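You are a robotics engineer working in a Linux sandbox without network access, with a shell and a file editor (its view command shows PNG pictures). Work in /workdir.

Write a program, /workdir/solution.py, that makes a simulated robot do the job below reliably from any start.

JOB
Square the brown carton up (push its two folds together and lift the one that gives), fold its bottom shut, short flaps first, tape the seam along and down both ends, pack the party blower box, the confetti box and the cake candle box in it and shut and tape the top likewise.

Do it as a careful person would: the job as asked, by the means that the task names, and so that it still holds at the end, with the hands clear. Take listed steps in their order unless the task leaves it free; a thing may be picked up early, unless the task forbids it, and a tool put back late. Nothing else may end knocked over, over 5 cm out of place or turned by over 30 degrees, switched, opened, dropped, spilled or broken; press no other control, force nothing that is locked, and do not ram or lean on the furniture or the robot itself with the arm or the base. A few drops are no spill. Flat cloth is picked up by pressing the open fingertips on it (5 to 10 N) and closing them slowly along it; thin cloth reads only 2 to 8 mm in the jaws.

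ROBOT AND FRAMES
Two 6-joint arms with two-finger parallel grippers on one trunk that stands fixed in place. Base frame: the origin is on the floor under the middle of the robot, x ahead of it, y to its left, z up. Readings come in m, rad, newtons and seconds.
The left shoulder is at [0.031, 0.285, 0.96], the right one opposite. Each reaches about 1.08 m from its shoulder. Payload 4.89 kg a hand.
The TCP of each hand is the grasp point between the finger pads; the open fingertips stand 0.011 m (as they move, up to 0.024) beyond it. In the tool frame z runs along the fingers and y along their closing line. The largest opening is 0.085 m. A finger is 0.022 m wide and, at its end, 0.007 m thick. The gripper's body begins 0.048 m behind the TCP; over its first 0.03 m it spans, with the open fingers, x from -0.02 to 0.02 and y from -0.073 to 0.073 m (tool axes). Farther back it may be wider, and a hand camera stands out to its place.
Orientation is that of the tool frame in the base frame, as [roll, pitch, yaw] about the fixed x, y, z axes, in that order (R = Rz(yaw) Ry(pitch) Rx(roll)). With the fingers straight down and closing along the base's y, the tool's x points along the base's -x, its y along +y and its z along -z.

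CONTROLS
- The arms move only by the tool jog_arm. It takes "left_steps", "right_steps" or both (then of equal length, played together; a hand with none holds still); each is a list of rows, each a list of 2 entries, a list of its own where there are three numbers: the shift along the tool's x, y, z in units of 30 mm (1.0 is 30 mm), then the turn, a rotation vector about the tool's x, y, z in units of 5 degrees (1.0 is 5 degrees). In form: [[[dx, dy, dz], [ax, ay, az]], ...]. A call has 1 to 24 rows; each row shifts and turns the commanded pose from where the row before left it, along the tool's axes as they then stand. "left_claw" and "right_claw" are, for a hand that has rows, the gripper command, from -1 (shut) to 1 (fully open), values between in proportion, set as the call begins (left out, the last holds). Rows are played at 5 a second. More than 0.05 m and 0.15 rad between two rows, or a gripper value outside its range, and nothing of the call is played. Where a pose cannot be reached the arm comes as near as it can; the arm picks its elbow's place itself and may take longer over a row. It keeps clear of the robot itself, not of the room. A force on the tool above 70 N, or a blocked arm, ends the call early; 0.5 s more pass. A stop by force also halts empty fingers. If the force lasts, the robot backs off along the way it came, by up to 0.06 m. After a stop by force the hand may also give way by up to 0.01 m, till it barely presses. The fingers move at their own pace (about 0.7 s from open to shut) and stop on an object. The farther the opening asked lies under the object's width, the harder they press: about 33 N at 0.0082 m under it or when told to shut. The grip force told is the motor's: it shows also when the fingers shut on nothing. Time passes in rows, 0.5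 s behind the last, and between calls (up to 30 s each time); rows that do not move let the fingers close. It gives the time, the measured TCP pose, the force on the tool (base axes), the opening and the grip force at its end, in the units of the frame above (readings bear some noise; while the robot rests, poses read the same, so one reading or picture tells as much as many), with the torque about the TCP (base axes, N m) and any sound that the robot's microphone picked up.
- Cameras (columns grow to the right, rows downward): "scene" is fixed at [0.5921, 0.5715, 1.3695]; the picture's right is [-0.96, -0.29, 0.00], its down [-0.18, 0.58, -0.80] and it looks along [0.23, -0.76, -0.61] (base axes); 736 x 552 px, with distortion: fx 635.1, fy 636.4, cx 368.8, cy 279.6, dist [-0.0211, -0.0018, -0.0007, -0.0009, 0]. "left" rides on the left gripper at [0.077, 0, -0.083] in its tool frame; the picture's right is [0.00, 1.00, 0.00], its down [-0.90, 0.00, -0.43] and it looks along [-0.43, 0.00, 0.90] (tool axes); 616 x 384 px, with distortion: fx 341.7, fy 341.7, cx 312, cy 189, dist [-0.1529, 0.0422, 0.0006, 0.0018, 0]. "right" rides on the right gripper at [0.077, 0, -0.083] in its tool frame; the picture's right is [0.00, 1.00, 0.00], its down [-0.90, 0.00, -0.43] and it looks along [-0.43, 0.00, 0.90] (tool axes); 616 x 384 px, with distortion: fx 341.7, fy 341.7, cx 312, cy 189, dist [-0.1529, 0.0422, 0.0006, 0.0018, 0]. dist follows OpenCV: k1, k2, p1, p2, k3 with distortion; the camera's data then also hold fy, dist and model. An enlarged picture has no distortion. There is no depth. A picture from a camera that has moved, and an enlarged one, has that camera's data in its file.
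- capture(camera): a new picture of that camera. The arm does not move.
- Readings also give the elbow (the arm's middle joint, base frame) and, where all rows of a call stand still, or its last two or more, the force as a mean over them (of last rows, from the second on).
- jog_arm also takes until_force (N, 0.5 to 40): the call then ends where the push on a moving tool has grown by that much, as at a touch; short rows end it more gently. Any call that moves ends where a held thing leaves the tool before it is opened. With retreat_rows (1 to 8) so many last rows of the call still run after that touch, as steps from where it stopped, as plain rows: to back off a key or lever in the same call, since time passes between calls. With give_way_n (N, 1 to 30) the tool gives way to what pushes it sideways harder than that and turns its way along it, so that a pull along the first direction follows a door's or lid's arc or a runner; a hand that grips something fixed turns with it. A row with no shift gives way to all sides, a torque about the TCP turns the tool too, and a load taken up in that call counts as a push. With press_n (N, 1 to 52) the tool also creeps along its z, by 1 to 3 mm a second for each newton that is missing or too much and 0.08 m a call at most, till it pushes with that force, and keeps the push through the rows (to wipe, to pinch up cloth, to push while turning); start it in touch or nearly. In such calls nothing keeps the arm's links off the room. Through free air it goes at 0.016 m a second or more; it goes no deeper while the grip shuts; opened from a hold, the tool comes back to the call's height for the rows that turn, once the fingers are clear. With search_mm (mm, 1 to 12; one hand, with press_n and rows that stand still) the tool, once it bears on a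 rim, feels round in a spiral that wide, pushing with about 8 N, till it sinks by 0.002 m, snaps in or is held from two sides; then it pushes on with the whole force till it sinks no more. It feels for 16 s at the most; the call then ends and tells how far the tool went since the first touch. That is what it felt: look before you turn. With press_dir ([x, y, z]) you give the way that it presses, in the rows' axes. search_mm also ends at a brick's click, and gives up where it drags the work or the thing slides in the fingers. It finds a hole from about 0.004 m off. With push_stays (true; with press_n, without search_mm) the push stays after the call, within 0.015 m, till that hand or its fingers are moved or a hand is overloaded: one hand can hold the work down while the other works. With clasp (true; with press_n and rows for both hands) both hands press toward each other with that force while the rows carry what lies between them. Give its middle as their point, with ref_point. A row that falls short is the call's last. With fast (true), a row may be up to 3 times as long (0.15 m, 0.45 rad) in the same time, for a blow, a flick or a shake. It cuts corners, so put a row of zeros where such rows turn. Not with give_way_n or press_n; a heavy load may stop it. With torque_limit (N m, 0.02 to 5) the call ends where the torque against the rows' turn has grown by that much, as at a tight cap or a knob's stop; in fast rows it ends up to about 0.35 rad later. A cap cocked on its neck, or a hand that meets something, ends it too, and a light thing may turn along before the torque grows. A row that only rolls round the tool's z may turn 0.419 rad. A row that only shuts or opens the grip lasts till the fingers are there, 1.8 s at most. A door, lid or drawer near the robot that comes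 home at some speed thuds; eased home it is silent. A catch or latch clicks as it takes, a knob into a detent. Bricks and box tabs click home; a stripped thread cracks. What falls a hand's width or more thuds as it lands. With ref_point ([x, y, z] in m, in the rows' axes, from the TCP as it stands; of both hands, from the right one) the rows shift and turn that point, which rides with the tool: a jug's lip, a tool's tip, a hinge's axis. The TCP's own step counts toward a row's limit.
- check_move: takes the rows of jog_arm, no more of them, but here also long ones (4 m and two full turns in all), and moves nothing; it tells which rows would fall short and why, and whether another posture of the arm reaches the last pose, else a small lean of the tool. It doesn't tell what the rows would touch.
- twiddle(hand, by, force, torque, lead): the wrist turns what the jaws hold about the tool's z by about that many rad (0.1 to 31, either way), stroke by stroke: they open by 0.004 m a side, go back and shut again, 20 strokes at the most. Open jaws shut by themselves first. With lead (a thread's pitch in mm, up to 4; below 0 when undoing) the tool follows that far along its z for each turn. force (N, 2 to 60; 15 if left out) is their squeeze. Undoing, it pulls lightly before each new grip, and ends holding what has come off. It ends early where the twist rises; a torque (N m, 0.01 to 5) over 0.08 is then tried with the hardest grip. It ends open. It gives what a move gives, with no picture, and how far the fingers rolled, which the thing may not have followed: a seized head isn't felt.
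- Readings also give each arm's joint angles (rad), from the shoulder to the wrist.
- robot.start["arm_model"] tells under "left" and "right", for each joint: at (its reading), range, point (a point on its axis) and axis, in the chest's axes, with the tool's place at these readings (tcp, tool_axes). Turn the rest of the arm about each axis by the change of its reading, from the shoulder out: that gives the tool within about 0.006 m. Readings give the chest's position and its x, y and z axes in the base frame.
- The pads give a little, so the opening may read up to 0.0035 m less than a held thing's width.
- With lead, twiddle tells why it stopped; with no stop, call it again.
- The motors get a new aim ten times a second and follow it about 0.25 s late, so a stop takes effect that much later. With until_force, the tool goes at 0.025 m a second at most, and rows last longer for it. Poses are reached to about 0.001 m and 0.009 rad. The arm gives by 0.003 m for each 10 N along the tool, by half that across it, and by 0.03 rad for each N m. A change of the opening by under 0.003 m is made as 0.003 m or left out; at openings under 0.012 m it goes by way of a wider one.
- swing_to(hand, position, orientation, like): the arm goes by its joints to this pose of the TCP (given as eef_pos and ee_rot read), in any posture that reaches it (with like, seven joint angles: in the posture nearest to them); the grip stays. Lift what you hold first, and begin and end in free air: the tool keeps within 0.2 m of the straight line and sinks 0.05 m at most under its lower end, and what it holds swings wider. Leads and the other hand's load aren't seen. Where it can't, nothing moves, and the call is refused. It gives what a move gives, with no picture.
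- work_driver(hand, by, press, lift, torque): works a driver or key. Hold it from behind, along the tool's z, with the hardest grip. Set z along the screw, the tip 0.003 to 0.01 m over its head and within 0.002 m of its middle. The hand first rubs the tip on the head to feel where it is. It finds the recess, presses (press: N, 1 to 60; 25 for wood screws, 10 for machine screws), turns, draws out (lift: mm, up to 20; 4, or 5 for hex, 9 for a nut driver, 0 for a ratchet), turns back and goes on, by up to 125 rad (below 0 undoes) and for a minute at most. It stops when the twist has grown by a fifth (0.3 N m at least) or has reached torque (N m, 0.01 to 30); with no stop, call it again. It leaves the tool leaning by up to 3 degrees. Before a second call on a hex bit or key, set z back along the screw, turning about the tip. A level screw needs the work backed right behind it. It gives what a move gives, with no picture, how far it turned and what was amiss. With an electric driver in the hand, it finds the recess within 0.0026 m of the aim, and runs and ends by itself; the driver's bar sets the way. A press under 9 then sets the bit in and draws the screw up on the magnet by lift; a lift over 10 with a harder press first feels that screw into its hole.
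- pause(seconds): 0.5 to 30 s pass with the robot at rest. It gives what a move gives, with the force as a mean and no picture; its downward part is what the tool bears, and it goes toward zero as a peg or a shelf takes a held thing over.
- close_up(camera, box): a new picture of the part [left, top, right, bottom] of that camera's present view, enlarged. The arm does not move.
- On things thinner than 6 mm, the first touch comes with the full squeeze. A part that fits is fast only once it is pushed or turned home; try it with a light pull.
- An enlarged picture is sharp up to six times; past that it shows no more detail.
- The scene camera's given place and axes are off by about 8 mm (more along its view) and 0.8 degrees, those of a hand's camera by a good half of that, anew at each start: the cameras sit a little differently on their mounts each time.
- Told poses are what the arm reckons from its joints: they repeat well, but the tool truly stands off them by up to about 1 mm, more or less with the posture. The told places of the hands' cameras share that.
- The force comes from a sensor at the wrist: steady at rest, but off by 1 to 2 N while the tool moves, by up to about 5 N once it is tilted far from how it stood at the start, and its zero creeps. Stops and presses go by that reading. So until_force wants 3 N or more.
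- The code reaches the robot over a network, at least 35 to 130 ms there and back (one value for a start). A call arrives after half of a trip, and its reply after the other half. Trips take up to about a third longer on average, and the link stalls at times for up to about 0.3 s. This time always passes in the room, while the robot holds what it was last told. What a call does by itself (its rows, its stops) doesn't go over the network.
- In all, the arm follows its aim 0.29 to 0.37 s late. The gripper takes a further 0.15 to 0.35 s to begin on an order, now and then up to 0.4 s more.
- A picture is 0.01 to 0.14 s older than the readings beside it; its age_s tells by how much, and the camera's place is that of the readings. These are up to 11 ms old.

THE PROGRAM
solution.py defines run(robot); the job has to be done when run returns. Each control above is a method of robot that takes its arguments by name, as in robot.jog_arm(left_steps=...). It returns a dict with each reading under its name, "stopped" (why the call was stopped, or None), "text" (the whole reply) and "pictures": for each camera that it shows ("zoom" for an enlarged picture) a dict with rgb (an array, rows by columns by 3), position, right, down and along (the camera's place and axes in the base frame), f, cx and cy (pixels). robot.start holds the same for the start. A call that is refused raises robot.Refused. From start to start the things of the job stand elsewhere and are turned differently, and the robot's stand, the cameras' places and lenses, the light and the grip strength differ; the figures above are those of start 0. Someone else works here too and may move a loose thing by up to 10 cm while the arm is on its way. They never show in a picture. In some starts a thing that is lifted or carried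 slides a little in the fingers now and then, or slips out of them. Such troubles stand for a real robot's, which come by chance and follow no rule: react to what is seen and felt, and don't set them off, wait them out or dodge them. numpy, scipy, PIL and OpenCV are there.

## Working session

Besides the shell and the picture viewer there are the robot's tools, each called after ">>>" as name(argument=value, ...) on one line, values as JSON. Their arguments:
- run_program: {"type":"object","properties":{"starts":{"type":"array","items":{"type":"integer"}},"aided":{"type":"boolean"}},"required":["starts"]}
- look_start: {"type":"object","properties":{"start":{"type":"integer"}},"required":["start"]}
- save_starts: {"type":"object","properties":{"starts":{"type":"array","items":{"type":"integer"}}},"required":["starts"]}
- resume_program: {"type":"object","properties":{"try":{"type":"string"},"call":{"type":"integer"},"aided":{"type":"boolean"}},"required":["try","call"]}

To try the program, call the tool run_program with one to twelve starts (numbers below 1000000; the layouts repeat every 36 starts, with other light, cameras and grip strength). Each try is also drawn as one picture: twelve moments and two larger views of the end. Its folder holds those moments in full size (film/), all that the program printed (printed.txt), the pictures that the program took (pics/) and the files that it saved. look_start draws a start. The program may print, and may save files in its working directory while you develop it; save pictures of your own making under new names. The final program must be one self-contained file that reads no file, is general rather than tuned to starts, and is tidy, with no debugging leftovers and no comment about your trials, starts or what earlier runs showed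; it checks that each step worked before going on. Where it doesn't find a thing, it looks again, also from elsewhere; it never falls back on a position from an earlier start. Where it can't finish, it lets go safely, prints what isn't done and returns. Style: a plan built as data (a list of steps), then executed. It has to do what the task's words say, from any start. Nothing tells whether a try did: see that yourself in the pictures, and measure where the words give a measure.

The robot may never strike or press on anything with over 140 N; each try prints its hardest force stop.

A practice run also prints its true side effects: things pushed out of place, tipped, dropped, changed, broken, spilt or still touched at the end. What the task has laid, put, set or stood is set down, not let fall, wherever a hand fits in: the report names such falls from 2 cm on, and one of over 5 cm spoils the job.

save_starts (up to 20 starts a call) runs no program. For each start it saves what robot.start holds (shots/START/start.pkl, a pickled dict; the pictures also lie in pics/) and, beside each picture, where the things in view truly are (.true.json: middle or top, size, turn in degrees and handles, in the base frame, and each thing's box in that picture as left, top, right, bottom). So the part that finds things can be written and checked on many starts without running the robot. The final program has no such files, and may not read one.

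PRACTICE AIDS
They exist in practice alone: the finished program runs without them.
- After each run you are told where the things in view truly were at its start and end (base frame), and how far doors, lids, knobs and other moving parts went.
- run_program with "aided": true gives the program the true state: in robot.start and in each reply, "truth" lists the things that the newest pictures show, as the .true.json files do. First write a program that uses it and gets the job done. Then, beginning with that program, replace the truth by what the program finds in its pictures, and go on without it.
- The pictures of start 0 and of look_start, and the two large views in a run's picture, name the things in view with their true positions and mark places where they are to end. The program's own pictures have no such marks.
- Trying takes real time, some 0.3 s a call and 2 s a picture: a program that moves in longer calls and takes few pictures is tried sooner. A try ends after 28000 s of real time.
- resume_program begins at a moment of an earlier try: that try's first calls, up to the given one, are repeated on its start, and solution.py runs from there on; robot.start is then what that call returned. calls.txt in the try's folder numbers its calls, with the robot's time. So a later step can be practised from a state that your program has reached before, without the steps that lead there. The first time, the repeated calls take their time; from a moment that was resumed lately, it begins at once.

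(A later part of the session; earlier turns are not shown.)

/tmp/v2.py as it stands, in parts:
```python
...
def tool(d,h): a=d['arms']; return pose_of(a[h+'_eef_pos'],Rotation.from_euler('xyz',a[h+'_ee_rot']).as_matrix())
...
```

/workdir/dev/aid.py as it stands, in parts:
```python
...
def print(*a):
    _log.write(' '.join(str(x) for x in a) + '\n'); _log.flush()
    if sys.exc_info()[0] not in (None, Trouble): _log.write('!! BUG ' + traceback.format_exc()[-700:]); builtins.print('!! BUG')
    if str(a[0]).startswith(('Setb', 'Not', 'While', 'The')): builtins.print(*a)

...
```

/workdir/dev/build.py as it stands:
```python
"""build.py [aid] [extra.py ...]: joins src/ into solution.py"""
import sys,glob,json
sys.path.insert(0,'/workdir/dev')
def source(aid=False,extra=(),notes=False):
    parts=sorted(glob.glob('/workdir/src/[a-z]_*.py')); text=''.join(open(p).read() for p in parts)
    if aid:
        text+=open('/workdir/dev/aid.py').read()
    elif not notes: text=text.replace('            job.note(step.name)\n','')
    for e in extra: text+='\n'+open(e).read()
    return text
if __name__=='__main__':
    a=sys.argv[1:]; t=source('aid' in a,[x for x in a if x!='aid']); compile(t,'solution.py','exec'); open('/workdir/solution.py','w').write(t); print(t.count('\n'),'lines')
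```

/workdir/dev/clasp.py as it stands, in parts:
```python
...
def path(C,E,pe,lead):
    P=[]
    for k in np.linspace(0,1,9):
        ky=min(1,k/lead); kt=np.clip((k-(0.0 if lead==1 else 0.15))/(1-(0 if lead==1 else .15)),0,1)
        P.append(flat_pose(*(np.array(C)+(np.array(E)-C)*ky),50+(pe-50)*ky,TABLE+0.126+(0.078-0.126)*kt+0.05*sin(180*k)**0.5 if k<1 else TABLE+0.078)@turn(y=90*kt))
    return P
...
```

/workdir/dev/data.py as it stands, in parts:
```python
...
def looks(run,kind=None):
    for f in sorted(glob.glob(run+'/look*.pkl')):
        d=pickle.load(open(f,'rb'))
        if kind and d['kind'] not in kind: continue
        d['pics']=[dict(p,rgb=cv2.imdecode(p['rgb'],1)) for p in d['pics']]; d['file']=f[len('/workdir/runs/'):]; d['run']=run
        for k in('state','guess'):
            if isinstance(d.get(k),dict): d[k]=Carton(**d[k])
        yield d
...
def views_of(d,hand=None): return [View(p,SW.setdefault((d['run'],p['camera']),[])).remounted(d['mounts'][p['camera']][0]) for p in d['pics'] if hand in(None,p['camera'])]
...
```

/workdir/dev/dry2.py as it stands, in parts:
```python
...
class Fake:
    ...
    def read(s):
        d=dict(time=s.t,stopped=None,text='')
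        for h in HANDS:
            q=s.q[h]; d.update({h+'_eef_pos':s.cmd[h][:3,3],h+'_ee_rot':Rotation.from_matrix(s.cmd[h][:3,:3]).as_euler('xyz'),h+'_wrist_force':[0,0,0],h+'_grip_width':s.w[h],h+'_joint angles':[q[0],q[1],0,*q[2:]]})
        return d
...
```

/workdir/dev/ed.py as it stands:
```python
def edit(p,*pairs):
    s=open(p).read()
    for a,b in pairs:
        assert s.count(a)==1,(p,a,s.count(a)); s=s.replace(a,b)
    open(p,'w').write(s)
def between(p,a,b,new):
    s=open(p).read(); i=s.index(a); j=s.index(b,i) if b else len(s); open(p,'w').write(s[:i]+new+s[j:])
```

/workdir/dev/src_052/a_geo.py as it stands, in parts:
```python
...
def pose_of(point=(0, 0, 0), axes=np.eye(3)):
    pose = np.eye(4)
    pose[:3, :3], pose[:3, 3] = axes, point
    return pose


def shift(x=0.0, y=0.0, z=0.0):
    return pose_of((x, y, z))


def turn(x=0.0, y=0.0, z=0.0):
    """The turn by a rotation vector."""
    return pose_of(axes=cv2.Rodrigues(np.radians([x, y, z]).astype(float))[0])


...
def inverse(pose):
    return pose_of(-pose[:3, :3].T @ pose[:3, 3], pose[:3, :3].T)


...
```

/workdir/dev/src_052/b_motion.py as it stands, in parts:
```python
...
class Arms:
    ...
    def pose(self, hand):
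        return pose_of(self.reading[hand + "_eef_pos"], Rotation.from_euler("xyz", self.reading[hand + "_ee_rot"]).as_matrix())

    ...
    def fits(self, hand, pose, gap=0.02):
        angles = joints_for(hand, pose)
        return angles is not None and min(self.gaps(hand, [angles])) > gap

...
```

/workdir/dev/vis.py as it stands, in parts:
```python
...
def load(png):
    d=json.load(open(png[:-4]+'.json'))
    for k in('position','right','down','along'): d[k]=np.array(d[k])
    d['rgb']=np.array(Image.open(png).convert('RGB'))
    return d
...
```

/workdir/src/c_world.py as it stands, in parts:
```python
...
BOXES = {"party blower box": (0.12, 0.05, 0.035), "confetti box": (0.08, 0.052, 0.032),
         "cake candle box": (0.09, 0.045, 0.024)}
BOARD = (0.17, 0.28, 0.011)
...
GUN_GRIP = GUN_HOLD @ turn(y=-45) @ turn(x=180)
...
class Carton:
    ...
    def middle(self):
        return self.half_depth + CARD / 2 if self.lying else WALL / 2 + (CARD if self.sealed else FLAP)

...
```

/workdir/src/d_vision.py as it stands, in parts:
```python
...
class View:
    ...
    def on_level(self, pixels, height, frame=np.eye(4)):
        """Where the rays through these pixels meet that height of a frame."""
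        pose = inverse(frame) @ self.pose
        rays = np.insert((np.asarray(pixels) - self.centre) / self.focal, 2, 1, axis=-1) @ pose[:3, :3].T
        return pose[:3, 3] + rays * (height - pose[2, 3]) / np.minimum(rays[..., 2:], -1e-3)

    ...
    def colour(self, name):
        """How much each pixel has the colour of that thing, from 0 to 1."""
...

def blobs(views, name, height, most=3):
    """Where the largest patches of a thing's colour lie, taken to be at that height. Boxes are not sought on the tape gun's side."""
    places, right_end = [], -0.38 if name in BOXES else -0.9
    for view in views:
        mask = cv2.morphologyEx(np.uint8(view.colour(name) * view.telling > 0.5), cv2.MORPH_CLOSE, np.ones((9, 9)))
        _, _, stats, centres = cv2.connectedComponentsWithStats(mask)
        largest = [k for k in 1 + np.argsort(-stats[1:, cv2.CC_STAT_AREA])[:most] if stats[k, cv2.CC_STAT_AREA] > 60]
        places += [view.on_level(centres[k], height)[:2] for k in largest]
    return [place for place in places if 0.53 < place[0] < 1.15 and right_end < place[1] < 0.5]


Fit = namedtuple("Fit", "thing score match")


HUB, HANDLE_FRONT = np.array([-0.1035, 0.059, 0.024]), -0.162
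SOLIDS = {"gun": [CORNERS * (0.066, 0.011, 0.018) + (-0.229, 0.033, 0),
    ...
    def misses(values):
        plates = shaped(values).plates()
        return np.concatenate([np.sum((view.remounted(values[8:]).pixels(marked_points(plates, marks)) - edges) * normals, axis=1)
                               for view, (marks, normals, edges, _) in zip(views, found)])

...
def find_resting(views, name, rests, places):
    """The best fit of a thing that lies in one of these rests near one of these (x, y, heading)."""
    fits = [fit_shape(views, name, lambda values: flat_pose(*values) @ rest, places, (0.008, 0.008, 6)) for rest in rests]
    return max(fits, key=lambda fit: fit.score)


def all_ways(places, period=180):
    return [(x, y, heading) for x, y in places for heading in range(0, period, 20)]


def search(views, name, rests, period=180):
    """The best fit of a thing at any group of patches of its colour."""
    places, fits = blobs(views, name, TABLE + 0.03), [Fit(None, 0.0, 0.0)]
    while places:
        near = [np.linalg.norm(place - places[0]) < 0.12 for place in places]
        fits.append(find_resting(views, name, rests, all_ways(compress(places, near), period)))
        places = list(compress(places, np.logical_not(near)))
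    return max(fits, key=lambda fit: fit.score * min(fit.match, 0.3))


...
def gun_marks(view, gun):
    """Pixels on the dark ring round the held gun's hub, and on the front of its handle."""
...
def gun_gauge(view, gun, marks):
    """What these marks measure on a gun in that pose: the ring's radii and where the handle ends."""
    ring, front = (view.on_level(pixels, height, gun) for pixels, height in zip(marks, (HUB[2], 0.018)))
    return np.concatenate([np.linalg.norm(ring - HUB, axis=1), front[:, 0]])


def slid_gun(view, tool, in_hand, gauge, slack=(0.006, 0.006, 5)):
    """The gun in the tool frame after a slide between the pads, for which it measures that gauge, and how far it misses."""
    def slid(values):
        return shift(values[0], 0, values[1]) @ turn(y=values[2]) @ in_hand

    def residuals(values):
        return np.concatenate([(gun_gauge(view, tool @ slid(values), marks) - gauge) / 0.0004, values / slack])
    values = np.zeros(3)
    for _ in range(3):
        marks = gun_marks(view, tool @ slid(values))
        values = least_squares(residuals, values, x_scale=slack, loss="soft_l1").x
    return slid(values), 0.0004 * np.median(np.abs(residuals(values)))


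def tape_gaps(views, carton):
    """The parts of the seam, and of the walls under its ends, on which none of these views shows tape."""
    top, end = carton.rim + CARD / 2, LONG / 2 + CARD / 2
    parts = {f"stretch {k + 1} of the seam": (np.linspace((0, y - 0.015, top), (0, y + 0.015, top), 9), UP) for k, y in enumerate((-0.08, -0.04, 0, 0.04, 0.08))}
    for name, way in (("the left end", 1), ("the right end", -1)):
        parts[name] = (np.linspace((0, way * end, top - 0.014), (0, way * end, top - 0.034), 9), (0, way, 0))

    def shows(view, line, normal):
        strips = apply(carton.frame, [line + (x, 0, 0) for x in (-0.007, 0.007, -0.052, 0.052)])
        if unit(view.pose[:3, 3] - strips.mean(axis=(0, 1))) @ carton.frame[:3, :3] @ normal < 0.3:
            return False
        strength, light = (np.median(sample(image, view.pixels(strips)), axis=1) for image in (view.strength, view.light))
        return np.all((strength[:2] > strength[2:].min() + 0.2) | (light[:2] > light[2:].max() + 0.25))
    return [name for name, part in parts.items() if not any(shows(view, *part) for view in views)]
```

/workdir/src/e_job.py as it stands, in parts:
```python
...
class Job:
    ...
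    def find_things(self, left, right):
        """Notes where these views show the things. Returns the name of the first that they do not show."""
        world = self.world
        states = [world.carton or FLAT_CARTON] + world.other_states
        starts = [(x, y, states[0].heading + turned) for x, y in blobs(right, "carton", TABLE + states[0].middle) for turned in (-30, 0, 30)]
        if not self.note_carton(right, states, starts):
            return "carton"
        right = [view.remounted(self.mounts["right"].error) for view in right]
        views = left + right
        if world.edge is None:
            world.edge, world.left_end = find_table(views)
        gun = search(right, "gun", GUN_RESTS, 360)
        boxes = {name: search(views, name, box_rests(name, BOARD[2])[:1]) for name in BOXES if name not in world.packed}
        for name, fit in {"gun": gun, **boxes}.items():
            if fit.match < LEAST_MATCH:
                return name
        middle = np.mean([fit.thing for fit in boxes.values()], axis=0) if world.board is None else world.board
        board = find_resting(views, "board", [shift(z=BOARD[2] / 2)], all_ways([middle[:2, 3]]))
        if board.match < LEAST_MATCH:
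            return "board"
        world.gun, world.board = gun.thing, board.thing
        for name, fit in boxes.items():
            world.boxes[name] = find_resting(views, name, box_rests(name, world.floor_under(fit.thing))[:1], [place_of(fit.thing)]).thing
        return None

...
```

```bash
cd /workdir && export OMP_NUM_THREADS=1 OPENBLAS_NUM_THREADS=1 && grep -n "GUN_" src/c_world.py && cat > dev/reheld.py <<'EOF'
"""reheld.py GLOB: the held-gun looks through variants of slid_gun"""
exec(open('/workdir/dev/data.py').read())
def tool_of(d): return pose_of(d['arms']['right_eef_pos'],Rotation.from_euler('xyz',d['arms']['right_ee_rot']).as_matrix())
def variant(view,tool,in_hand,gauge,slack,kind):
    slack=np.array(slack)
    def slid(v):
        m=shift(v[0],0,v[1])@turn(y=v[2])@in_hand
        if kind=='y': return shift(y=v[3])@m
        if kind=='twist':
            c=in_hand@shift(*inverse(in_hand)[:3,3]); return c@turn(z=v[3])@inverse(c)@m
        if kind=='roll':
            c=in_hand@shift(*inverse(in_hand)[:3,3]); return c@turn(x=v[3])@inverse(c)@m
        return m
    def residuals(v): return np.concatenate([(gun_gauge(view,tool@slid(v),marks)-gauge)/0.0004,v/slack])
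    v=np.zeros(len(slack))
    for _ in range(3):
        marks=gun_marks(view,tool@slid(v)); v=least_squares(residuals,v,x_scale=slack,loss='soft_l1').x
    return np.r_[1000*v[:2],v[2],(v[3]*(1000 if kind=='y' else 1) if kind else 0),0.4*np.median(np.abs(residuals(v)))]
def one(run):
    out=[]
    for d in looks(run,('held','gauge','survey')):
        V=views_of(d)
        if d['kind']!='held' or not V: continue
        a=(V[0],tool_of(d),inverse(GUN_GRIP),d['gauge'])
        out.append((d['file'],variant(*a,(0.006,0.006,5),None),variant(*a,(0.006,0.006,5,0.003),'y'),variant(*a,(0.006,0.006,5,2),'twist')))
    return out
if __name__=='__main__':
    from multiprocessing import Pool
    with Pool(2) as P: R=sum(P.map(one,sorted(glob.glob('/workdir/runs/'+sys.argv[1])),1),[])
    np.set_printoptions(precision=1)
    for f,*r in R:
        if max(abs(x[2]) for x in r)>2.5 or max(np.hypot(*x[:2]) for x in r)>3: print(f,*r)
    for k in (1,2,3):
        A=np.array([r[k] for r in R]); print(k,len(A),'median',np.median(np.abs(A),0),'p90',np.percentile(np.abs(A),90,0))
EOF
python3 dev/reheld.py '05[1267]_*'
```

```text
13:GUN_HEIGHT, ROLLER, ROLL = 0.029, 0.012, 0.0535
14:GUN_MIDDLE, GUN_HOLD = np.array([-0.13, 0.05, 0]), shift(-0.195, 0.033)
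15:GUN_GRIP = GUN_HOLD @ turn(y=-45) @ turn(x=180)
16:GUN_BALLS = np.vstack([balls((-0.28, 0.033, 0), (-0.16, 0.033, 0), 0.018, 5), balls((-0.06, 0.02, 0), (-0.005, 0.005, 0), 0.03, 3),
87:    return [Block(gun @ shift(-0.075, 0.05), np.array([0.088, 0.0625, GUN_HEIGHT])),
051_start132/look17.pkl [-0.2  3.2  1.7  0.   0.3] [0.5 1.  1.7 1.1 0. ] [ 0.2  1.   1.7 -0.6  0. ]
051_start132/look43.pkl [-3.2  1.9 -3.9  0.   0.2] [-3.2  1.9 -4.1 -0.1  0.1] [-3.2  1.8 -4.  -0.   0.2]
051_start132/look44.pkl [-2.8  1.7 -3.4  0.   0.1] [-2.8  1.9 -3.3 -0.1  0.1] [-2.8  1.9 -3.3  0.   0.1]
051_start229/look12.pkl [-0.8  3.7  1.8  0.   0.4] [0.4 0.7 1.8 1.7 0.1] [-0.2  1.1  2.1 -1.   0.1]
051_start65/look13.pkl [3.4 3.  1.1 0.  0.2] [3.6 2.3 1.3 0.5 0.1] [ 3.4  2.5  1.4 -0.3  0. ]
051_start65/look36.pkl [-0.6  3.5  2.1  0.   0.6] [0.4 0.4 2.  1.5 0.1] [ 0.1  0.4  2.1 -0.9  0.1]
052_start1008/look35.pkl [5.6 5.5 1.2 0.  0.1] [ 6.1  4.4 -0.1 -0.2  0.1] [ 5.4  6.   1.8 -0.   0.1]
052_start1009/look12.pkl [-4.2 -3.8  1.6  0.   0.3] [-4.7 -2.1  1.8 -0.8  0.1] [-4.4 -2.4  1.5  0.5  0. ]
052_start1011/look19.pkl [ 1.5 -3.  -0.9  0.   0.3] [ 0.9 -0.9 -0.6 -1.   0.1] [ 1.1 -0.7 -0.4  0.6  0.1]
052_start1013/look13.pkl [-0.1  1.4  0.1  0.   0.3] [0.1 0.4 0.4 0.8 0.1] [-1.9  5.2  7.5 -1.1  0.2]
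052_start1013/look17.pkl [-3.5  4.1 17.3  0.   4.5] [ 28.4 -32.5  60.7  39.7   0.4] [ 28.7 -30.8  54.9 -37.3   2.6]
052_start1013/look18.pkl [ 50.4 -17.   97.3   0.    0.2] [ 25.  -39.5  50.3  38.7   0.4] [ 41.9  -9.7  94.  -60.2   1.1]
052_start1013/look19.pkl [-13.6  38.   32.    0.    0.3] [-13.4  38.1  32.2   0.2   0.3] [-13.5  37.9  32.1  -0.1   0.3]
052_start1018/look12.pkl [-3.1 -0.4  0.9  0.   0.1] [-2.8 -1.3  0.8  0.4  0. ] [-2.9 -1.3  0.8 -0.3  0.1]
052_start1018/look33.pkl [-1.8  4.2  2.9  0.   0.4] [-0.9  1.3  2.6  1.4  0.1] [-1.3  1.8  2.8 -0.8  0.2]
052_start1020/look37.pkl [  7.6 -46.7  38.    0.    1.9] [ 40.8 -15.7  84.   43.3   0.4] [ 44.7 -13.3  89.3   2.9   1.9]
052_start1020/look48.pkl [-9.4 -1.9 21.7  0.   0.6] [ 33.9 -21.5  69.   34.3   0.2] [ 47.5 -11.7  92.9  -4.3   0.5]
052_start1020/look56.pkl [-1.8  3.1 -1.9  0.   0.2] [-1.5  2.4 -1.9  0.5  0.1] [-1.6  2.4 -1.8 -0.3  0.1]
056_start1020/look38.pkl [ 1.  -4.3 -1.2  0.   0.3] [ 0.2 -1.5 -0.5 -1.1  0.1] [ 0.4 -1.4 -0.3  0.6  0.3]
056_start1020/look39.pkl [ 0.5 -3.9 -0.6  0.   0.3] [-0.4 -1.1  0.1 -1.   0.1] [ 0.  -1.7  0.1  0.5  0.2]
057_start1024/look35.pkl [-2.6  6.7 14.1  0.   0.7] [-1.6 -0.3 -1.  -4.4  0.3] [-0.5  0.1 -0.9  2.6  0.4]
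057_start1024/look42.pkl [ 0.9 -6.1 -0.9  0.   0.5] [-0.6 -0.9 -0.7 -2.7  0.3] [ 0.  -0.6 -0.6  1.6  0.3]
057_start1024/look43.pkl [ 1.  -5.9 -1.7  0.   0.6] [-0.5 -0.8 -0.7 -2.2  0.3] [ 0.  -0.5 -0.7  1.3  0.3]
057_start1027/look11.pkl [ 0.8 -3.7 -0.9  0.   0.2] [-0.  -1.4 -0.3 -0.9  0.1] [ 0.2 -1.4 -0.3  0.5  0.1]
057_start1027/look12.pkl [ 1.2 -5.7 -1.3  0.   0.4] [-0.3 -1.3 -0.4 -1.7  0.1] [ 0.2 -1.6 -0.6  1.   0.1]
057_start1027/look13.pkl [ 0.7 -4.4 -0.4  0.   0.2] [-0.2 -1.9  0.2 -1.   0.1] [ 0.1 -1.9  0.2  0.6  0.1]
057_start1027/look35.pkl [ 0.8 -4.1 -1.   0.   0.3] [-0.1 -1.5 -0.6 -1.2  0.1] [ 0.2 -1.3 -0.5  0.7  0.1]
057_start1027/look36.pkl [ 2.  -7.1 -1.7  0.   0.7] [-0.4 -1.1 -0.7 -2.8  0.1] [ 0.4 -1.  -0.8  1.7  0.2]
057_start1027/look37.pkl [ 2.1 -7.6 -1.9  0.   0.5] [-0.4 -1.1 -0.6 -2.8  0.2] [ 0.4 -0.9 -0.8  1.7  0.2]
057_start1028/look12.pkl [ 0.6 -4.8 -1.1  0.   0.4] [-0.7 -0.1 -0.4 -2.1  0.1] [-0.2 -0.  -0.4  1.2  0.2]
057_start1028/look13.pkl [ 0.8 -4.5 -1.1  0.   0.4] [-0.3 -0.5 -0.4 -1.8  0.2] [-0.1 -0.1 -0.3  1.   0.1]
057_start1028/look36.pkl [ 0.4 -4.4 -1.   0.   0.4] [-0.7 -0.2 -0.5 -2.   0.1] [-0.3 -0.  -0.5  1.1  0.2]
057_start1028/look37.pkl [ 0.3 -4.5 -1.   0.   0.4] [-1.  -0.1 -0.2 -1.9  0.2] [-0.5 -0.3 -0.3  1.1  0.2]
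057_start1029/look12.pkl [ 0.8 -3.3 -0.7  0.   0.4] [-0.1 -0.2 -0.3 -1.3  0.2] [ 0.3 -0.2 -0.3  0.8  0.2]
057_start1029/look35.pkl [-7.9  5.8 16.9  0.   0.4] [-6.5  2.5 17.1  1.9  0. ] [-7.6  6.5 20.  -1.3  0.2]
057_start1030/look13.pkl [ 2.  -3.3 -1.3  0.   0.3] [ 1.  -0.6 -0.9 -1.2  0.1] [ 1.3 -0.5 -0.8  0.7  0.1]
057_start1030/look35.pkl [ 1.6 -2.8 -0.7  0.   0.2] [ 0.8 -0.3  0.  -0.8  0.1] [ 1.  -0.5 -0.1  0.5  0.1]
057_start1030/look36.pkl [ 2.6 -7.  -2.   0.   0.4] [ 0.5 -1.  -0.7 -2.4  0.2] [ 1.  -0.8 -0.6  1.4  0.2]
057_start1030/look37.pkl [ 2.6 -7.3 -1.8  0.   0.5] [ 0.5 -1.4 -0.6 -2.5  0.1] [ 1.  -0.8 -0.5  1.5  0.2]
057_start1035/look12.pkl [ 0.6 -3.6 -0.1  0.   0.4] [-0.6  0.5  0.3 -1.7  0.2] [-0.1  0.5  0.3  1.   0.2]
057_start1035/look36.pkl [ 1.6 -5.3  0.2  0.   0.7] [-0.4  1.1  0.4 -3.2  0.2] [0.4 1.4 0.4 1.9 0.2]
057_start1035/look37.pkl [ 0.7 -5.   0.2  0.   0.7] [-0.9  0.9  0.3 -2.8  0.1] [-0.4  1.4  0.6  1.6  0.3]
1 132 median [0.7 1.7 0.6 0.  0.2] p90 [2.6 5.3 1.9 0.  0.5]
2 132 median [0.5 0.5 0.4 0.7 0.1] p90 [2.  1.9 1.8 2.1 0.2]
3 132 median [0.5 0.6 0.5 0.4 0.1] p90 [2.2 1.9 1.8 1.3 0.2]
```

```bash
cd /workdir && export OMP_NUM_THREADS=1 OPENBLAS_NUM_THREADS=1 && python3 - <<'EOF'
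import sys; sys.path.insert(0,'dev')
from ed import *
between('src/d_vision.py','def slid_gun(','def tape_gaps','''def slid_gun(view, tool, in_hand, gauge, slack=(0.006, 0.003, 0.006, 5)):
    """The gun in the tool frame after a slide between the pads, for which it measures that gauge, and how far it misses.

    The pads' sideways give is fitted too, but left out of the result.
    """
    def slid(values):
        return shift(*values[:3]) @ turn(y=values[3]) @ in_hand

    def residuals(values):
        return np.concatenate([(gun_gauge(view, tool @ slid(values), marks) - gauge) / 0.0004, values / slack])
    values = np.zeros(4)
    for _ in range(3):
        marks = gun_marks(view, tool @ slid(values))
        values = least_squares(residuals, values, x_scale=slack, loss="soft_l1").x
    return slid(values * (1, 0, 1, 1)), 0.0004 * np.median(np.abs(residuals(values)))


''')
between('src/d_vision.py','def blobs(','Fit = ','''def sought_at(name, place):
    """Whether the thing may lie there: over the table, and a box not on the tape gun's side."""
    return 0.53 < place[0] < 1.15 and (-0.38 if name in BOXES else -0.9) < place[1] < 0.5


def blobs(views, name, height, most=3):
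    """Where the largest patches of a thing's colour lie, taken to be at that height."""
    places = []
    for view in views:
        mask = cv2.morphologyEx(np.uint8(view.colour(name) * view.telling > 0.5), cv2.MORPH_CLOSE, np.ones((9, 9)))
        _, _, stats, centres = cv2.connectedComponentsWithStats(mask)
        largest = [k for k in 1 + np.argsort(-stats[1:, cv2.CC_STAT_AREA])[:most] if stats[k, cv2.CC_STAT_AREA] > 60]
        places += [view.on_level(centres[k], height)[:2] for k in largest]
    return [place for place in places if sought_at(name, place)]


''')
edit('src/d_vision.py',('''        fits.append(find_resting(views, name, rests, all_ways(compress(places, near), period)))
''','''        fit = find_resting(views, name, rests, all_ways(compress(places, near), period))
        fits += [fit] * sought_at(name, fit.thing[:2, 3].tolist())
'''),('''Fit = namedtuple("Fit", "thing score match")


HUB,''','''Fit = namedtuple("Fit", "thing score match")
HUB,'''))
edit('src/e_job.py',('''        middle = np.mean([fit.thing for fit in boxes.values()], axis=0) if world.board is None else world.board
        board = find_resting(views, "board", [shift(z=BOARD[2] / 2)], all_ways([middle[:2, 3]]))
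''','''        near = [fit.thing for fit in boxes.values()] if world.board is None else [world.board]
        board = find_resting(views, "board", [shift(z=BOARD[2] / 2)], all_ways(pose[:2, 3] for pose in near))
'''))
EOF
grep -n "fits += " -B6 -A4 src/d_vision.py; python3 - <<'EOF'
import glob,json,numpy as np
rows=[]
for f in sorted(glob.glob('/workdir/shots/*/pics/000_scene.true.json')+glob.glob('/workdir/shots/*/*scene.true.json')):
    T={t['name']:t for t in json.load(open(f))['things']}
    rows.append(T)
names=set(n for T in rows for n in T if not n.startswith('brown carton '))
for n in names:
    A=np.array([T[n]['centre'] for T in rows if n in T and 'centre' in T[n]])
    if len(A): print(n,len(A),A.min(0),A.max(0))
EOF
```

```text
298-def search(views, name, rests, period=180):
299-    """The best fit of a thing at any group of patches of its colour."""
300-    places, fits = blobs(views, name, TABLE + 0.03), [Fit(None, 0.0, 0.0)]
301-    while places:
302-        near = [np.linalg.norm(place - places[0]) < 0.12 for place in places]
303-        fit = find_resting(views, name, rests, all_ways(compress(places, near), period))
304:        fits += [fit] * sought_at(name, fit.thing[:2, 3].tolist())
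305-        places = list(compress(places, np.logical_not(near)))
306-    return max(fits, key=lambda fit: fit.score * min(fit.match, 0.3))
307-
308-
red tape gun 16 [ 0.77  -0.636  0.769] [ 0.89  -0.43   0.769]
party blower box 36 [0.714 0.044 0.768] [0.896 0.279 0.768]
confetti box 36 [ 0.688 -0.02   0.767] [0.99  0.323 0.767]
brown carton 35 [ 0.72  -0.236  0.742] [ 0.88  -0.017  0.742]
cake candle box 36 [ 0.663 -0.035  0.763] [0.95  0.365 0.763]
order board 31 [0.714 0.044 0.745] [0.896 0.279 0.745]
```

```bash
cd /workdir && export OMP_NUM_THREADS=1 OPENBLAS_NUM_THREADS=1 && python3 - <<'EOF'
import sys; sys.path.insert(0,'dev')
from ed import *
edit('src/d_vision.py',('''        fits += [fit] * sought_at(name, fit.thing[:2, 3].tolist())
''','''        if sought_at(name, fit.thing[:2, 3]):
            fits.append(fit)
'''))
EOF
time python3 dev/revis.py '05[27]_*' survey 2>&1 | cut -c1-220
```

```text
052_start1008 share min 0.00 med 0.00 wrong max 0.00 maxerr [0] match min 0.00
   look01  miss None [] matches [('gun', 0.0), ('gun', 0.0), ('gun', 0.0), ('gun', 0.02), ('conf', 0.0)]
   look05 stand it up, bottom on miss None [] matches [('gun', 0.0), ('gun', 0.0), ('gun', 0.0), ('gun', 0.0), ('conf', 0.01)]
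052_start1009 share min 0.00 med 0.00 wrong max 0.00 maxerr [0] match min 0.00
   look01  miss None [] matches [('gun', 0.17), ('gun', 0.0), ('conf', 0.0)]
   look23 pack the confetti box miss None [] matches [('gun', 0.0), ('gun', 0.0), ('gun', 0.18), ('conf', 0.0), ('conf', 0.0), ('conf', 0.01)]
   look36 tape the top miss None [] matches [('gun', 0.17), ('gun', 0.0), ('gun', 0.0)]
052_start1010 share min 0.00 med 0.00 wrong max 0.00 maxerr [0] match min 0.00
   look01  miss None [] matches [('gun', 0.0), ('gun', 0.0), ('conf', 0.0)]
   look05 stand it up, bottom on miss None [] matches [('gun', 0.0), ('gun', 0.0), ('gun', 0.0), ('conf', 0.0), ('conf', 0.01)]
   look06 stand it up, bottom on miss None [] matches [('gun', 0.0), ('gun', 0.0), ('gun', 0.0), ('gun', 0.0), ('gun', 0.0), ('conf', 0.0), ('conf', 0.0), ('conf', 0.01)]
   look07 make it stay square miss None [] matches [('gun', 0.0), ('gun', 0.0), ('gun', 0.0), ('conf', 0.0), ('conf', 0.0)]
   look08 make it stay square miss None [] matches [('gun', 0.0), ('gun', 0.0), ('gun', 0.0), ('gun', 0.0), ('conf', 0.0), ('conf', 0.0), ('conf', 0.0)]
   look09 make it stay square miss None [] matches [('gun', 0.0), ('gun', 0.0), ('gun', 0.0), ('gun', 0.0), ('conf', 0.0), ('conf', 0.0)]
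   look10 make it stay square miss None [] matches [('gun', 0.0), ('gun', 0.0), ('gun', 0.0), ('conf', 0.0), ('conf', 0.0)]
052_start1011 share min 0.00 med 0.00 wrong max 0.00 maxerr [0] match min 0.00
   look01  miss None [] matches [('gun', 0.0), ('gun', 0.0), ('conf', 0.01)]
   look11 tape the bottom miss None [('carton', array([ 1.,  0.,  0.,  0.,  4.,  0., 37.]))] matches [('gun', 0.0), ('gun', 0.0), ('conf', 0.01)]
   look15 tape the bottom miss None [('carton', array([ 1.,  0.,  0.,  0.,  4.,  0., 34.]))] matches [('gun', 0.0), ('gun', 0.0), ('gun', 0.0), ('conf', 0.01)]
   look20 tape the bottom miss None [('carton', array([ 1.,  0.,  0.,  0.,  4.,  0., 32.]))] matches [('gun', 0.0), ('gun', 0.0), ('conf', 0.01)]
   look23 tape the bottom miss None [('carton', array([ 1.,  0.,  0.,  0.,  1.,  0., 33.]))] matches [('conf', 0.01)]
   look24 tape the bottom miss None [('carton', array([ 1.,  0.,  0.,  1.,  1.,  0., 32.]))] matches [('gun', 0.0), ('gun', 0.0), ('conf', 0.01)]
052_start1013 share min 0.00 med 0.00 wrong max 0.00 maxerr [0] match min 0.00
   look01  miss None [] matches [('gun', 0.16), ('part', 0.35), ('part', 0.35)]
   look05 stand it up, bottom on miss None [] matches [('gun', 0.0), ('gun', 0.0)]
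   look14 put the tape gun back  miss None [] matches [('gun', 0.0), ('gun', 0.16), ('gun', 0.0), ('gun', 0.0)]
   look20 put the tape gun back  miss None [] matches [('gun', 0.0), ('gun', 0.17), ('gun', 0.0), ('gun', 0.0), ('part', 0.35), ('part', 0.35)]
   look24 spread the long flaps miss None [] matches [('gun', 0.0), ('gun', 0.16)]
   look25 spread the long flaps miss None [] matches [('gun', 0.0), ('gun', 0.17)]
   look26 spread the long flaps miss None [] matches [('gun', 0.0), ('gun', 0.16)]
   look27 spread the long flaps miss None [] matches [('gun', 0.0), ('gun', 0.16), ('part', 0.34), ('part', 0.34)]
   look28 spread the long flaps miss None [] matches [('gun', 0.0), ('gun', 0.16), ('gun', 0.1), ('gun', 0.0)]
052_start1014 share min 0.00 med 0.00 wrong max 0.00 maxerr [0] match min 0.00
   look01  miss None [] matches [('gun', 0.0), ('gun', 0.0), ('conf', 0.0)]
052_start1016 share min 0.00 med 0.00 wrong max 0.00 maxerr [0] match min 0.00
   look01  miss None [] matches [('gun', 0.0)]
   look24 pack the confetti box miss None [] matches [('gun', 0.0), ('gun', 0.0), ('conf', 0.01)]
   look40 tape the top miss None [] matches [('gun', 0.0)]
   look41 tape the top miss None [] matches [('gun', 0.0)]
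052_start1018 share min 0.00 med 0.00 wrong max 0.00 maxerr [0] match min 0.00
   look01  miss None [] matches [('gun', 0.0), ('gun', 0.0), ('conf', 0.0)]
052_start1019 share min 0.00 med 0.00 wrong max 0.00 maxerr [0] match min 0.00
   look01  miss None [] matches [('gun', 0.0), ('gun', 0.0), ('gun', 0.0), ('conf', 0.01)]
052_start1020 share min 0.00 med 0.00 wrong max 0.00 maxerr [0] match min 0.00
   look01  miss None [] matches [('gun', 0.16), ('gun', 0.0), ('conf', 0.0)]
   look19 pack the party blower  miss None [] matches [('gun', 0.16), ('gun', 0.0), ('conf', 0.0)]
   look38 tape the top miss None [] matches [('gun', 0.15), ('gun', 0.0), ('gun', 0.0)]
   look43 tape the top miss None [] matches [('gun', 0.14), ('gun', 0.0), ('gun', 0.0)]
   look51 check the top's tape miss None [] matches [('gun', 0.15), ('gun', 0.0), ('gun', 0.0)]
052_start1023 share min 0.00 med 0.00 wrong max 0.00 maxerr [0] match min 0.00
   look01  miss None [] matches [('gun', 0.0), ('gun', 0.0)]
   look22 pack the confetti box miss None [] matches [('gun', 0.0), ('gun', 0.0), ('gun', 0.0), ('gun', 0.0)]
   look23 pack the confetti box miss None [] matches [('gun', 0.0), ('gun', 0.0), ('gun', 0.0)]
052_start1031 share min 0.00 med 0.00 wrong max 0.00 maxerr [0] match min 0.00
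   look01  miss None [] matches [('gun', 0.0), ('conf', 0.01)]
   look05 make it stay square miss None [] matches [('gun', 0.0), ('gun', 0.0), ('conf', 0.0), ('conf', 0.01), ('conf', 0.0)]
   look13 put the tape gun back  miss None [] matches [('gun', 0.0), ('gun', 0.31), ('conf', 0.01)]
   look14 put the tape gun back  miss None [] matches [('gun', 0.0), ('gun', 0.31), ('conf', 0.01)]
   look15 put the tape gun back  miss None [] matches [('gun', 0.0), ('gun', 0.3), ('conf', 0.01)]
   look16 put the tape gun back  miss None [] matches [('gun', 0.0), ('gun', 0.28), ('conf', 0.01)]
   look17 put the tape gun back  miss None [] matches [('gun', 0.0), ('gun', 0.31), ('conf', 0.01)]
057_start1022 share min 0.00 med 0.00 wrong max 0.00 maxerr [0] match min 0.00
   look01  miss None [] matches [('gun', 0.0), ('gun', 0.0), ('gun', 0.0), ('conf', 0.0)]
   look23 pack the confetti box miss None [] matches [('gun', 0.0), ('gun', 0.0), ('gun', 0.0), ('conf', 0.01)]
057_start1024 share min 0.00 med 0.00 wrong max 0.00 maxerr [0] match min 0.00
   look01  miss None [] matches [('gun', 0.0), ('gun', 0.0), ('gun', 0.0), ('gun', 0.0), ('conf', 0.0)]
   look36 tape the top miss None [] matches [('gun', 0.0), ('gun', 0.0), ('gun', 0.0)]
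057_start1025 share min 0.00 med 0.00 wrong max 0.00 maxerr [0] match min 0.00
   look01  miss None [] matches [('gun', 0.0), ('gun', 0.0), ('part', 0.34), ('part', 0.34)]
   look20 pack the party blower  miss None [] matches [('gun', 0.0), ('gun', 0.0), ('gun', 0.0), ('boar', 0.27)]
   look22 pack the party blower  miss None [] matches [('gun', 0.0), ('gun', 0.04), ('part', 0.35), ('boar', 0.27)]
   look24 pack the party blower  miss None [] matches [('gun', 0.0), ('gun', 0.0), ('gun', 0.0), ('part', 0.35), ('conf', 0.0), ('boar', 0.28)]
   look26 pack the party blower  miss None [] matches [('gun', 0.0), ('gun', 0.0), ('gun', 0.0), ('boar', 0.27)]
   look28 pack the party blower  miss None [] matches [('gun', 0.0), ('gun', 0.0), ('gun', 0.05), ('part', 0.35), ('boar', 0.25), ('part', 0.34)]
   look30 pack the party blower  miss None [] matches [('gun', 0.0), ('gun', 0.0), ('gun', 0.06), ('part', 0.35), ('boar', 0.28), ('part', 0.34)]
   look32 pack the party blower  miss None [] matches [('gun', 0.0), ('gun', 0.0), ('boar', 0.28)]
   look34 pack the party blower  miss None [] matches [('gun', 0.0), ('gun', 0.0), ('gun', 0.0), ('part', 0.34), ('conf', 0.0), ('boar', 0.27)]
057_start1026 share min 0.00 med 0.00 wrong max 0.00 maxerr [0] match min 0.00
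   look01  miss None [] matches [('gun', 0.0), ('gun', 0.0), ('gun', 0.0), ('gun', 0.0), ('conf', 0.01)]
   look26 pack the cake candle b miss None [] matches [('gun', 0.0), ('gun', 0.0), ('gun', 0.0)]
057_start1027 share min 0.00 med 0.00 wrong max 0.00 maxerr [0] match min 0.00
   look01  miss None [] matches [('gun', 0.0), ('gun', 0.0), ('conf', 0.0)]
057_start1028 share min 0.00 med 0.00 wrong max 0.00 maxerr [0] match min 0.00
   look01  miss None [] matches [('gun', 0.0), ('gun', 0.0), ('gun', 0.0), ('conf', 0.01)]
057_start1029 share min 0.00 med 0.00 wrong max 0.00 maxerr [0] match min 0.00
   look01  miss None [] matches [('gun', 0.0), ('gun', 0.0), ('gun', 0.0), ('conf', 0.0)]
   look36 tape the top miss None [] matches [('gun', 0.0), ('gun', 0.0)]
057_start1030 share min 0.00 med 0.00 wrong max 0.00 maxerr [0] match min 0.00
   look01  miss None [] matches [('gun', 0.0), ('gun', 0.0), ('gun', 0.0)]
057_start1033 share min 0.00 med 0.00 wrong max 0.00 maxerr [0] match min 0.00
   look01  miss None [] matches [('gun', 0.0), ('gun', 0.0), ('gun', 0.0), ('gun', 0.0), ('conf', 0.01)]
057_start1034 share min 0.00 med 0.00 wrong max 0.00 maxerr [0] match min 0.00
   look01  miss None [] matches [('gun', 0.0), ('gun', 0.0), ('gun', 0.0), ('conf', 0.0)]
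057_start1035 share min 0.00 med 0.00 wrong max 0.00 maxerr [0] match min 0.00
   look01  miss None [] matches [('gun', 0.09), ('gun', 0.0), ('conf', 0.0)]
057_start1036 share min 0.00 med 0.00 wrong max 0.00 maxerr [0] match min 0.00
   look01  miss None [] matches [('gun', 0.15), ('gun', 0.0), ('conf', 0.0)]
   look23 pack the confetti box miss None [] matches [('gun', 0.14), ('gun', 0.0), ('gun', 0.0), ('conf', 0.0)]
real	4m29.753s
user	8m43.017s
sys	0m0.999s
```

```bash
cd /workdir && export OMP_NUM_THREADS=1 OPENBLAS_NUM_THREADS=1 && python3 - <<'EOF'
import sys; sys.path.insert(0,'dev')
from ed import *
edit('src/e_job.py',('''        near = [fit.thing for fit in boxes.values()] if world.board is None else [world.board]
''','''        near = [fit.thing for fit in boxes.values()] + ([] if world.board is None else [world.board])
'''))
edit('src/d_vision.py',('''0.024]), -0.162''','''0.024]), -0.1655'''))
EOF
grep -n "HANDLE_FRONT" src/*.py | cut -c1-150; grep -n -A22 "# tape the top" runs/057_start1029/log.txt | head -50 | cut -c1-170; cat dev/x_verbose.py; cat dev/resume.py; cat src/b_motion.py
```

```text
src/d_vision.py:124:HUB, HANDLE_FRONT = np.array([-0.1035, 0.059, 0.024]), -0.1655
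src/e_job.py:127:        if abs(self.gauge[-1] - HANDLE_FRONT) > 0.009:
62:# tape the top t=751 call 304
63-  carton (0.6809 -0.2156) h51.2 c92 f93 90 90 90  shares 0.87 moved [ 0. -1.] err [-2. -1. -0.  0.  2. -0.  0. -1.]
64-  gun n o   t r u t h match 0.83
65-   take the tape gun 0.0228 32.9 [1.4 0.1 2.8]
66-  gauge front -2.5
67-   gun slid [ 1.5  0.  -0.6] -0.2 deg miss 0.26
68-   gun slid [-1.5  0.   0.9] 0.4 deg miss 0.41
69-   gun slid [-9.9  0.  47.2] -16.9 deg miss 0.41
70-Setback while trying to tape the top: the tape gun has swivelled in the fingers.
71-  carton (0.6763 -0.2064) h51.5 c91 f91 93 87 90  shares 0.82 0.83 moved [4. 9.] err [-1.  1.  0. -0.  1.  3. -3. -1.]
72-   low match gun 0.00
73-  survey edge 0.578 gun [ 0.7 -3.9  0.  -1.5] 
74:# tape the top t=922 call 382
75-  gun [ 2.  -0.5  0.  -0. ]  match 0.81
76-  carton (0.6766 -0.2073) h51.2 c92 f91 90 90 90  shares 0.85 moved [-1. -1.] err [-1.  0. -0.  0.  1. -0.  0. -1.]
77-  gun n o   t r u t h match 0.82
78-   take the tape gun 0.0224 33.5 [0.3 0.2 0.1]
79-  gauge front -4.5
80-   gun slid [ 1.2  0.  -1.6] -0.1 deg miss 0.42
81-   gun slid [-1.   0.  -0.1] 0.6 deg miss 0.40
82-   gun slid [-0.9  0.  -0.5] 0.6 deg miss 0.36
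83-# put the tape gun back after the top t=1051 call 439
84-  gun [ 0.8 -2.9  0.  -0.6]  match 0.81
85-# check the top's tape t=1082 call 449
86-  carton (0.6806 -0.2047) h52.7 c92 f91 90 89 90  shares 0.85 0.85 moved [ 5. -1.] err [-1. -0. -0.  0.  1. -0. -1. -1.]
87-# take the hands away t=1103 call 458
88-The carton is packed and taped.

_play = Arms.play
WATCH = False
def _p(s, paths, options):
    try: return _play(s, paths, options)
    finally:
        r = s.reading; who = [f.name + ':%d' % f.lineno for f in traceback.extract_stack() if f.name not in ('_p', 'follow', 'g')][-2:]
        extra = ''
        if WATCH and 'right' in s.holding and 'gun' in s.holding['right'][0] and JOB[0].gauge is not None and 'right' in paths:
            v = JOB[0].view('right'); ih, miss = _slid(v, s.pose('right'), inverse(GUN_GRIP), JOB[0].gauge); d = inverse(GUN_HOLD) @ GUN_GRIP @ ih @ GUN_HOLD
            extra = 'gun %s %.1f m%.1f' % (1000 * d[[0, 2], 3], turn_between(np.eye(4), d)[1], 1000 * miss)
        F = JOB[0].world.carton.frame[:3, :3]
        print('    ', s.robot.calls, who[-1], *[x for h in paths for x in (h[0], s.force(h) @ F, np.round(np.array(r[h + '_torque']) @ s.pose(h)[:3, :3] * 10, 0), '%.4f' % s.opening(h))], (r['stopped'] or '')[:36], extra)
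Arms.play = _p
_slid = slid_gun.__closure__[1].cell_contents if callable(slid_gun.__closure__[1].cell_contents) and slid_gun.__closure__[1].cell_contents.__name__ == 'slid_gun' else slid_gun.__closure__[0].cell_contents
JOB = []
_init = Job.__init__
def _i(s, robot): _init(s, robot); JOB.append(s); s.world.left_end = s.world.left_end or 0.24
Job.__init__ = _i
def only(n):
    """stop after n steps of the plan from the resumed one"""
    k = [p.name for p in PLAN].index(RESUME_STEP); del PLAN[k + n:]
"""resume.py RUN START CALL [extra]: builds a solution.py that goes on from that checkpoint"""
import sys,glob,pickle,base64
sys.path.insert(0,'/workdir/dev')
from build import source
d='/workdir/runs/%03d_start%s'%(int(sys.argv[1]),sys.argv[2]); raw=open(d+'/state%03d.pkl'%int(sys.argv[3]),'rb').read(); st=pickle.loads(raw)
t=source(True,sys.argv[4:])+'\nRESUME=%r\n'%dict(calls=st['calls'],step=st['step'],state=base64.b64encode(raw).decode())
compile(t,'s','exec'); open('/workdir/solution.py','w').write(t); print(d.split('/')[-1],st['calls'],st['step'])


# ---------------------------------------------------------------- motion

REST = {"left": aim((0.48, 0.30, 1.12), -UP, (-1, 0, 0)), "right": aim((0.48, -0.50, 1.12), -UP, (-1, 0, 0))}


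def rows_along(poses):
    return [[((inverse(a) @ b)[:3, 3] / 0.03).tolist(), (turn_between(a, b) / 5).tolist()] for a, b in zip(poses, poses[1:])]


class Arms:
    """Both arms: paths of poses, moves through free air, pushes and grips."""

    def __init__(self, robot, obstacles):
        self.robot, self.obstacles, self.reading = robot, obstacles, robot.start
        self.aimed = {hand: self.pose(hand) for hand in HANDS}
        self.holding = {}
        self.load = {hand: np.zeros((0, 4)) for hand in HANDS}

    def pose(self, hand):
        return pose_of(self.reading[hand + "_eef_pos"], Rotation.from_euler("xyz", self.reading[hand + "_ee_rot"]).as_matrix())

    def force(self, hand):
        return np.array(self.reading[hand + "_wrist_force"], float)

    def opening(self, hand):
        return self.reading[hand + "_grip_width"]

    def joints(self, hand):
        return np.array(self.reading[hand + "_joint angles"], float)[[0, 1, 3, 4, 5, 6]]

    def carried(self, hand):
        return np.vstack([gripper_balls(self.opening(hand)), self.load[hand]])

    def forget_aims(self):
        self.aimed = {hand: self.pose(hand) for hand in HANDS}

    def follow(self, step=0.03, swing=7.0, rest=0, grips=None, until=None, **paths):
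        """Takes the hands through their poses, side by side. Returns whether a touch ended it."""
        paths = {hand: path if isinstance(path, list) else [path] for hand, path in paths.items()}
        dense = {hand: [self.aimed[hand]] for hand in paths}
        for goals in zip(*paths.values()):
            spans = np.array([apart(dense[hand][-1], goal) for hand, goal in zip(paths, goals)]) / (step, swing)
            count = max(1, int(np.ceil(spans.max() - 1e-6)))
            for hand, goal in zip(paths, goals):
                start = dense[hand][-1]
                dense[hand] += [blend(start, goal, (k + 1) / count) for k in range(count)]
        ahead = {hand: poses[1:] + [poses[-1]] * rest for hand, poses in dense.items()}
        options = {hand + "_claw": float(np.clip(width / 0.0425 - 1, -1, 1)) for hand, width in (grips or {}).items()}
        if until:
            options["until_force"] = until
        while any(ahead.values()):
            played = self.play({hand: poses[:24] for hand, poses in ahead.items()}, options)
            if played is None:
                return True
            ahead = {hand: poses[played:] for hand, poses in ahead.items()}
        return False

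    def play(self, paths, options):
        """One call of the robot. Returns how many rows are done with, or None after a touch."""
        rows = {hand + "_steps": rows_along([self.aimed[hand]] + poses) for hand, poses in paths.items()}
        try:
            self.reading = self.robot.jog_arm(**rows, **options)
        except self.robot.Refused as refusal:
            raise Trouble(f"a move was refused: {refusal}") from refusal
        stop = self.reading["stopped"]
        left = re.search(r"row (\d+) \((\w+) hand\): the held thing left", stop or "")
        for hand, (what, least) in list(self.holding.items()):
            if self.opening(hand) < least or (left and left[2] == hand):
                self.note_empty(hand)
                raise Trouble(f"{what} has slipped out of the fingers")
        if not stop and "short" not in self.reading["text"]:
            self.aimed.update({hand: poses[-1] for hand, poses in paths.items()})
            return len(next(iter(paths.values())))
        self.forget_aims()
        if stop and "as much as was asked" in stop:
            return None
        if left:
            return max(1, int(left[1]) - 2)
        raise Trouble(f"a move ended early: {stop or 'out of reach'}")

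    def approach(self, newtons=12, **paths):
        """Goes the last stretch toward a thing, ready to stop."""
        if self.follow(step=0.02, until=newtons, **paths):
            raise Trouble("a hand has met something on its way in")

    def nudge(self, step=0.03, **shifts):
        self.follow(step=step, **{hand: shift(*way) @ self.aimed[hand] for hand, way in shifts.items()})

    def grip(self, **widths):
        self.follow(rest=4, grips=widths, **{hand: self.aimed[hand] for hand in widths})

    def take(self, hand, width, least, most, what):
        """Closes the fingers to that width and checks that the thing is between them."""
        self.grip(**{hand: width})
        found = self.opening(hand)
        if not least < found < most:
            self.grip(**{hand: found + 0.025})
            raise Trouble(f"{what} was not between the fingers, which read {found:.3f} m")
        self.holding[hand] = (what, least)

    def note_empty(self, hand):
        self.holding.pop(hand, None)
        self.load[hand] = np.zeros((0, 4))

    def release(self, hand, width):
        self.note_empty(hand)
        self.grip(**{hand: width})

    def push(self, newtons, within, give=0.0004, zero=None, **ways):
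        """Advances hands along their ways till each bears with that force; give is in m per newton."""
        zero = zero or {hand: self.force(hand) for hand in ways}
        gone = dict.fromkeys(ways, 0.0)
        while max(gone.values()) < within:
            lack = {hand: newtons + (self.force(hand) - zero[hand]) @ way for hand, way in ways.items()}
            if max(lack.values()) < 0.15 * newtons:
                return
            strides = {hand: float(np.clip(lack[hand] * give, 0, 0.007)) for hand in ways}
            self.follow(step=0.004, rest=1, **{hand: shift(*way * strides[hand]) @ self.aimed[hand] for hand, way in ways.items()})
            gone = {hand: gone[hand] + strides[hand] for hand in ways}
        raise Trouble("a push met nothing")

    def gaps(self, hand, postures):
        """The least gaps between the arm in these postures and the room, and between it and the other arm."""
        other = other_than(hand)
        beside, carried = arm_balls(other, self.joints(other), self.carried(other)), self.carried(hand)
        own = np.vstack([arm_balls(hand, angles, carried) for angles in postures])
        room = min((distance_to(block, own[:, :3]) - own[:, 3]).min() for block in self.obstacles())
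        return room, gap_of_balls(own, beside) - 0.01

    def fits(self, hand, pose, gap=0.02):
        angles = joints_for(hand, pose)
        return angles is not None and min(self.gaps(hand, [angles])) > gap

    def allowed(self, hand, postures):
        """Whether the robot itself finds the arm clear of the other one along this way."""
        picks = np.unique(np.linspace(0, len(postures) - 1, 24).round().astype(int))
        rows = rows_along([self.aimed[hand]] + [arm_at(hand, postures[pick])[0] for pick in picks])
        try:
            return "short" not in self.robot.check_move(**{hand + "_steps": rows})["text"]
        except self.robot.Refused:
            return False

    def way_to(self, hand, goal):
        """Joint angles along a clear way: the straight one, or else a higher one or one by the arm's own side."""
        start, end = self.joints(hand), joints_for(hand, goal)
        if end is None:
            raise Trouble(f"the {hand} hand cannot reach where it has to go")
        wanted = min(0.035, min(self.gaps(hand, [start, end])) - 0.004)
        middle = REST[hand][:3, 3] + (0.05, 0, 0.1)

        def raised(pose, lift, share):
            return joints_for(hand, shift(*lift * UP + share * (middle - pose[:3, 3])) @ pose)

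        tight, detours = [], ((0, 0), (0.06, 0), (0.12, 0.15), (0.15, 0.4), (0, 0.4), (0.1, 0.8))
        for a, b in sorted(product(range(len(detours)), repeat=2), key=sum):
            stops = [start, raised(self.pose(hand), *detours[a]) if a else start, raised(goal, *detours[b]), end]
            if any(stop is None for stop in stops):
                continue
            way = np.vstack([np.linspace(p, q, 2 + int(np.abs(q - p).max() / 0.1))[1:] for p, q in zip(stops, stops[1:])])
            room, between = self.gaps(hand, way)
            if min(room, between) < wanted:
                tight.append((min(room, between), between, way))
            elif between > 0.1 or self.allowed(hand, way):
                return way
        for gap, between, way in sorted(tight, key=lambda found: -found[0])[:6]:
            if gap > min(wanted, 0.0) and (between > 0.1 or self.allowed(hand, way)):
                return way
        raise Trouble(f"the {hand} hand has no clear way")

    def travel(self, hand, goal, grip=None):
        """Goes through free air by the joints."""
        poses, kept = [arm_at(hand, angles)[0] for angles in self.way_to(hand, goal)], [self.aimed[hand]]
        for pose, after in zip(poses, poses[1:]):
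            far, angle = apart(kept[-1], after)
            if far > 0.04 or angle > 8:
                kept.append(pose)
        self.follow(step=0.045, swing=8.3, grips=None if grip is None else {hand: grip}, **{hand: kept[1:] + [goal]})

    def back_off(self, hand):
        """Draws the hand back along its fingers and then up, till it is clear of the things."""
        way = [self.pose(hand)]
        for stride in [-0.02 * way[0][:3, 2]] * 2 + [0.03 * UP] * 8:
            here, further = joints_for(hand, way[-1]), shift(*stride) @ way[-1]
            if here is None or self.gaps(hand, [here])[0] > 0.02 or joints_for(hand, further) is None:
                break
            way.append(further)
        self.follow(step=0.02, **{hand: way})

    def retire(self, *hands):
        for hand in hands:
            if apart(self.aimed[hand], REST[hand])[0] > 0.01:
                self.travel(hand, REST[hand])
```

```bash
cd /workdir && cat dev/log.sh && python3 dev/build.py aid dev/x_verbose.py
```

```text
for d in $(ls -d /workdir/runs/*/ | sort | tail -${1:-1}); do echo "== $d"; cut -c1-${2:-220} $d/log.txt; done
1918 lines
```

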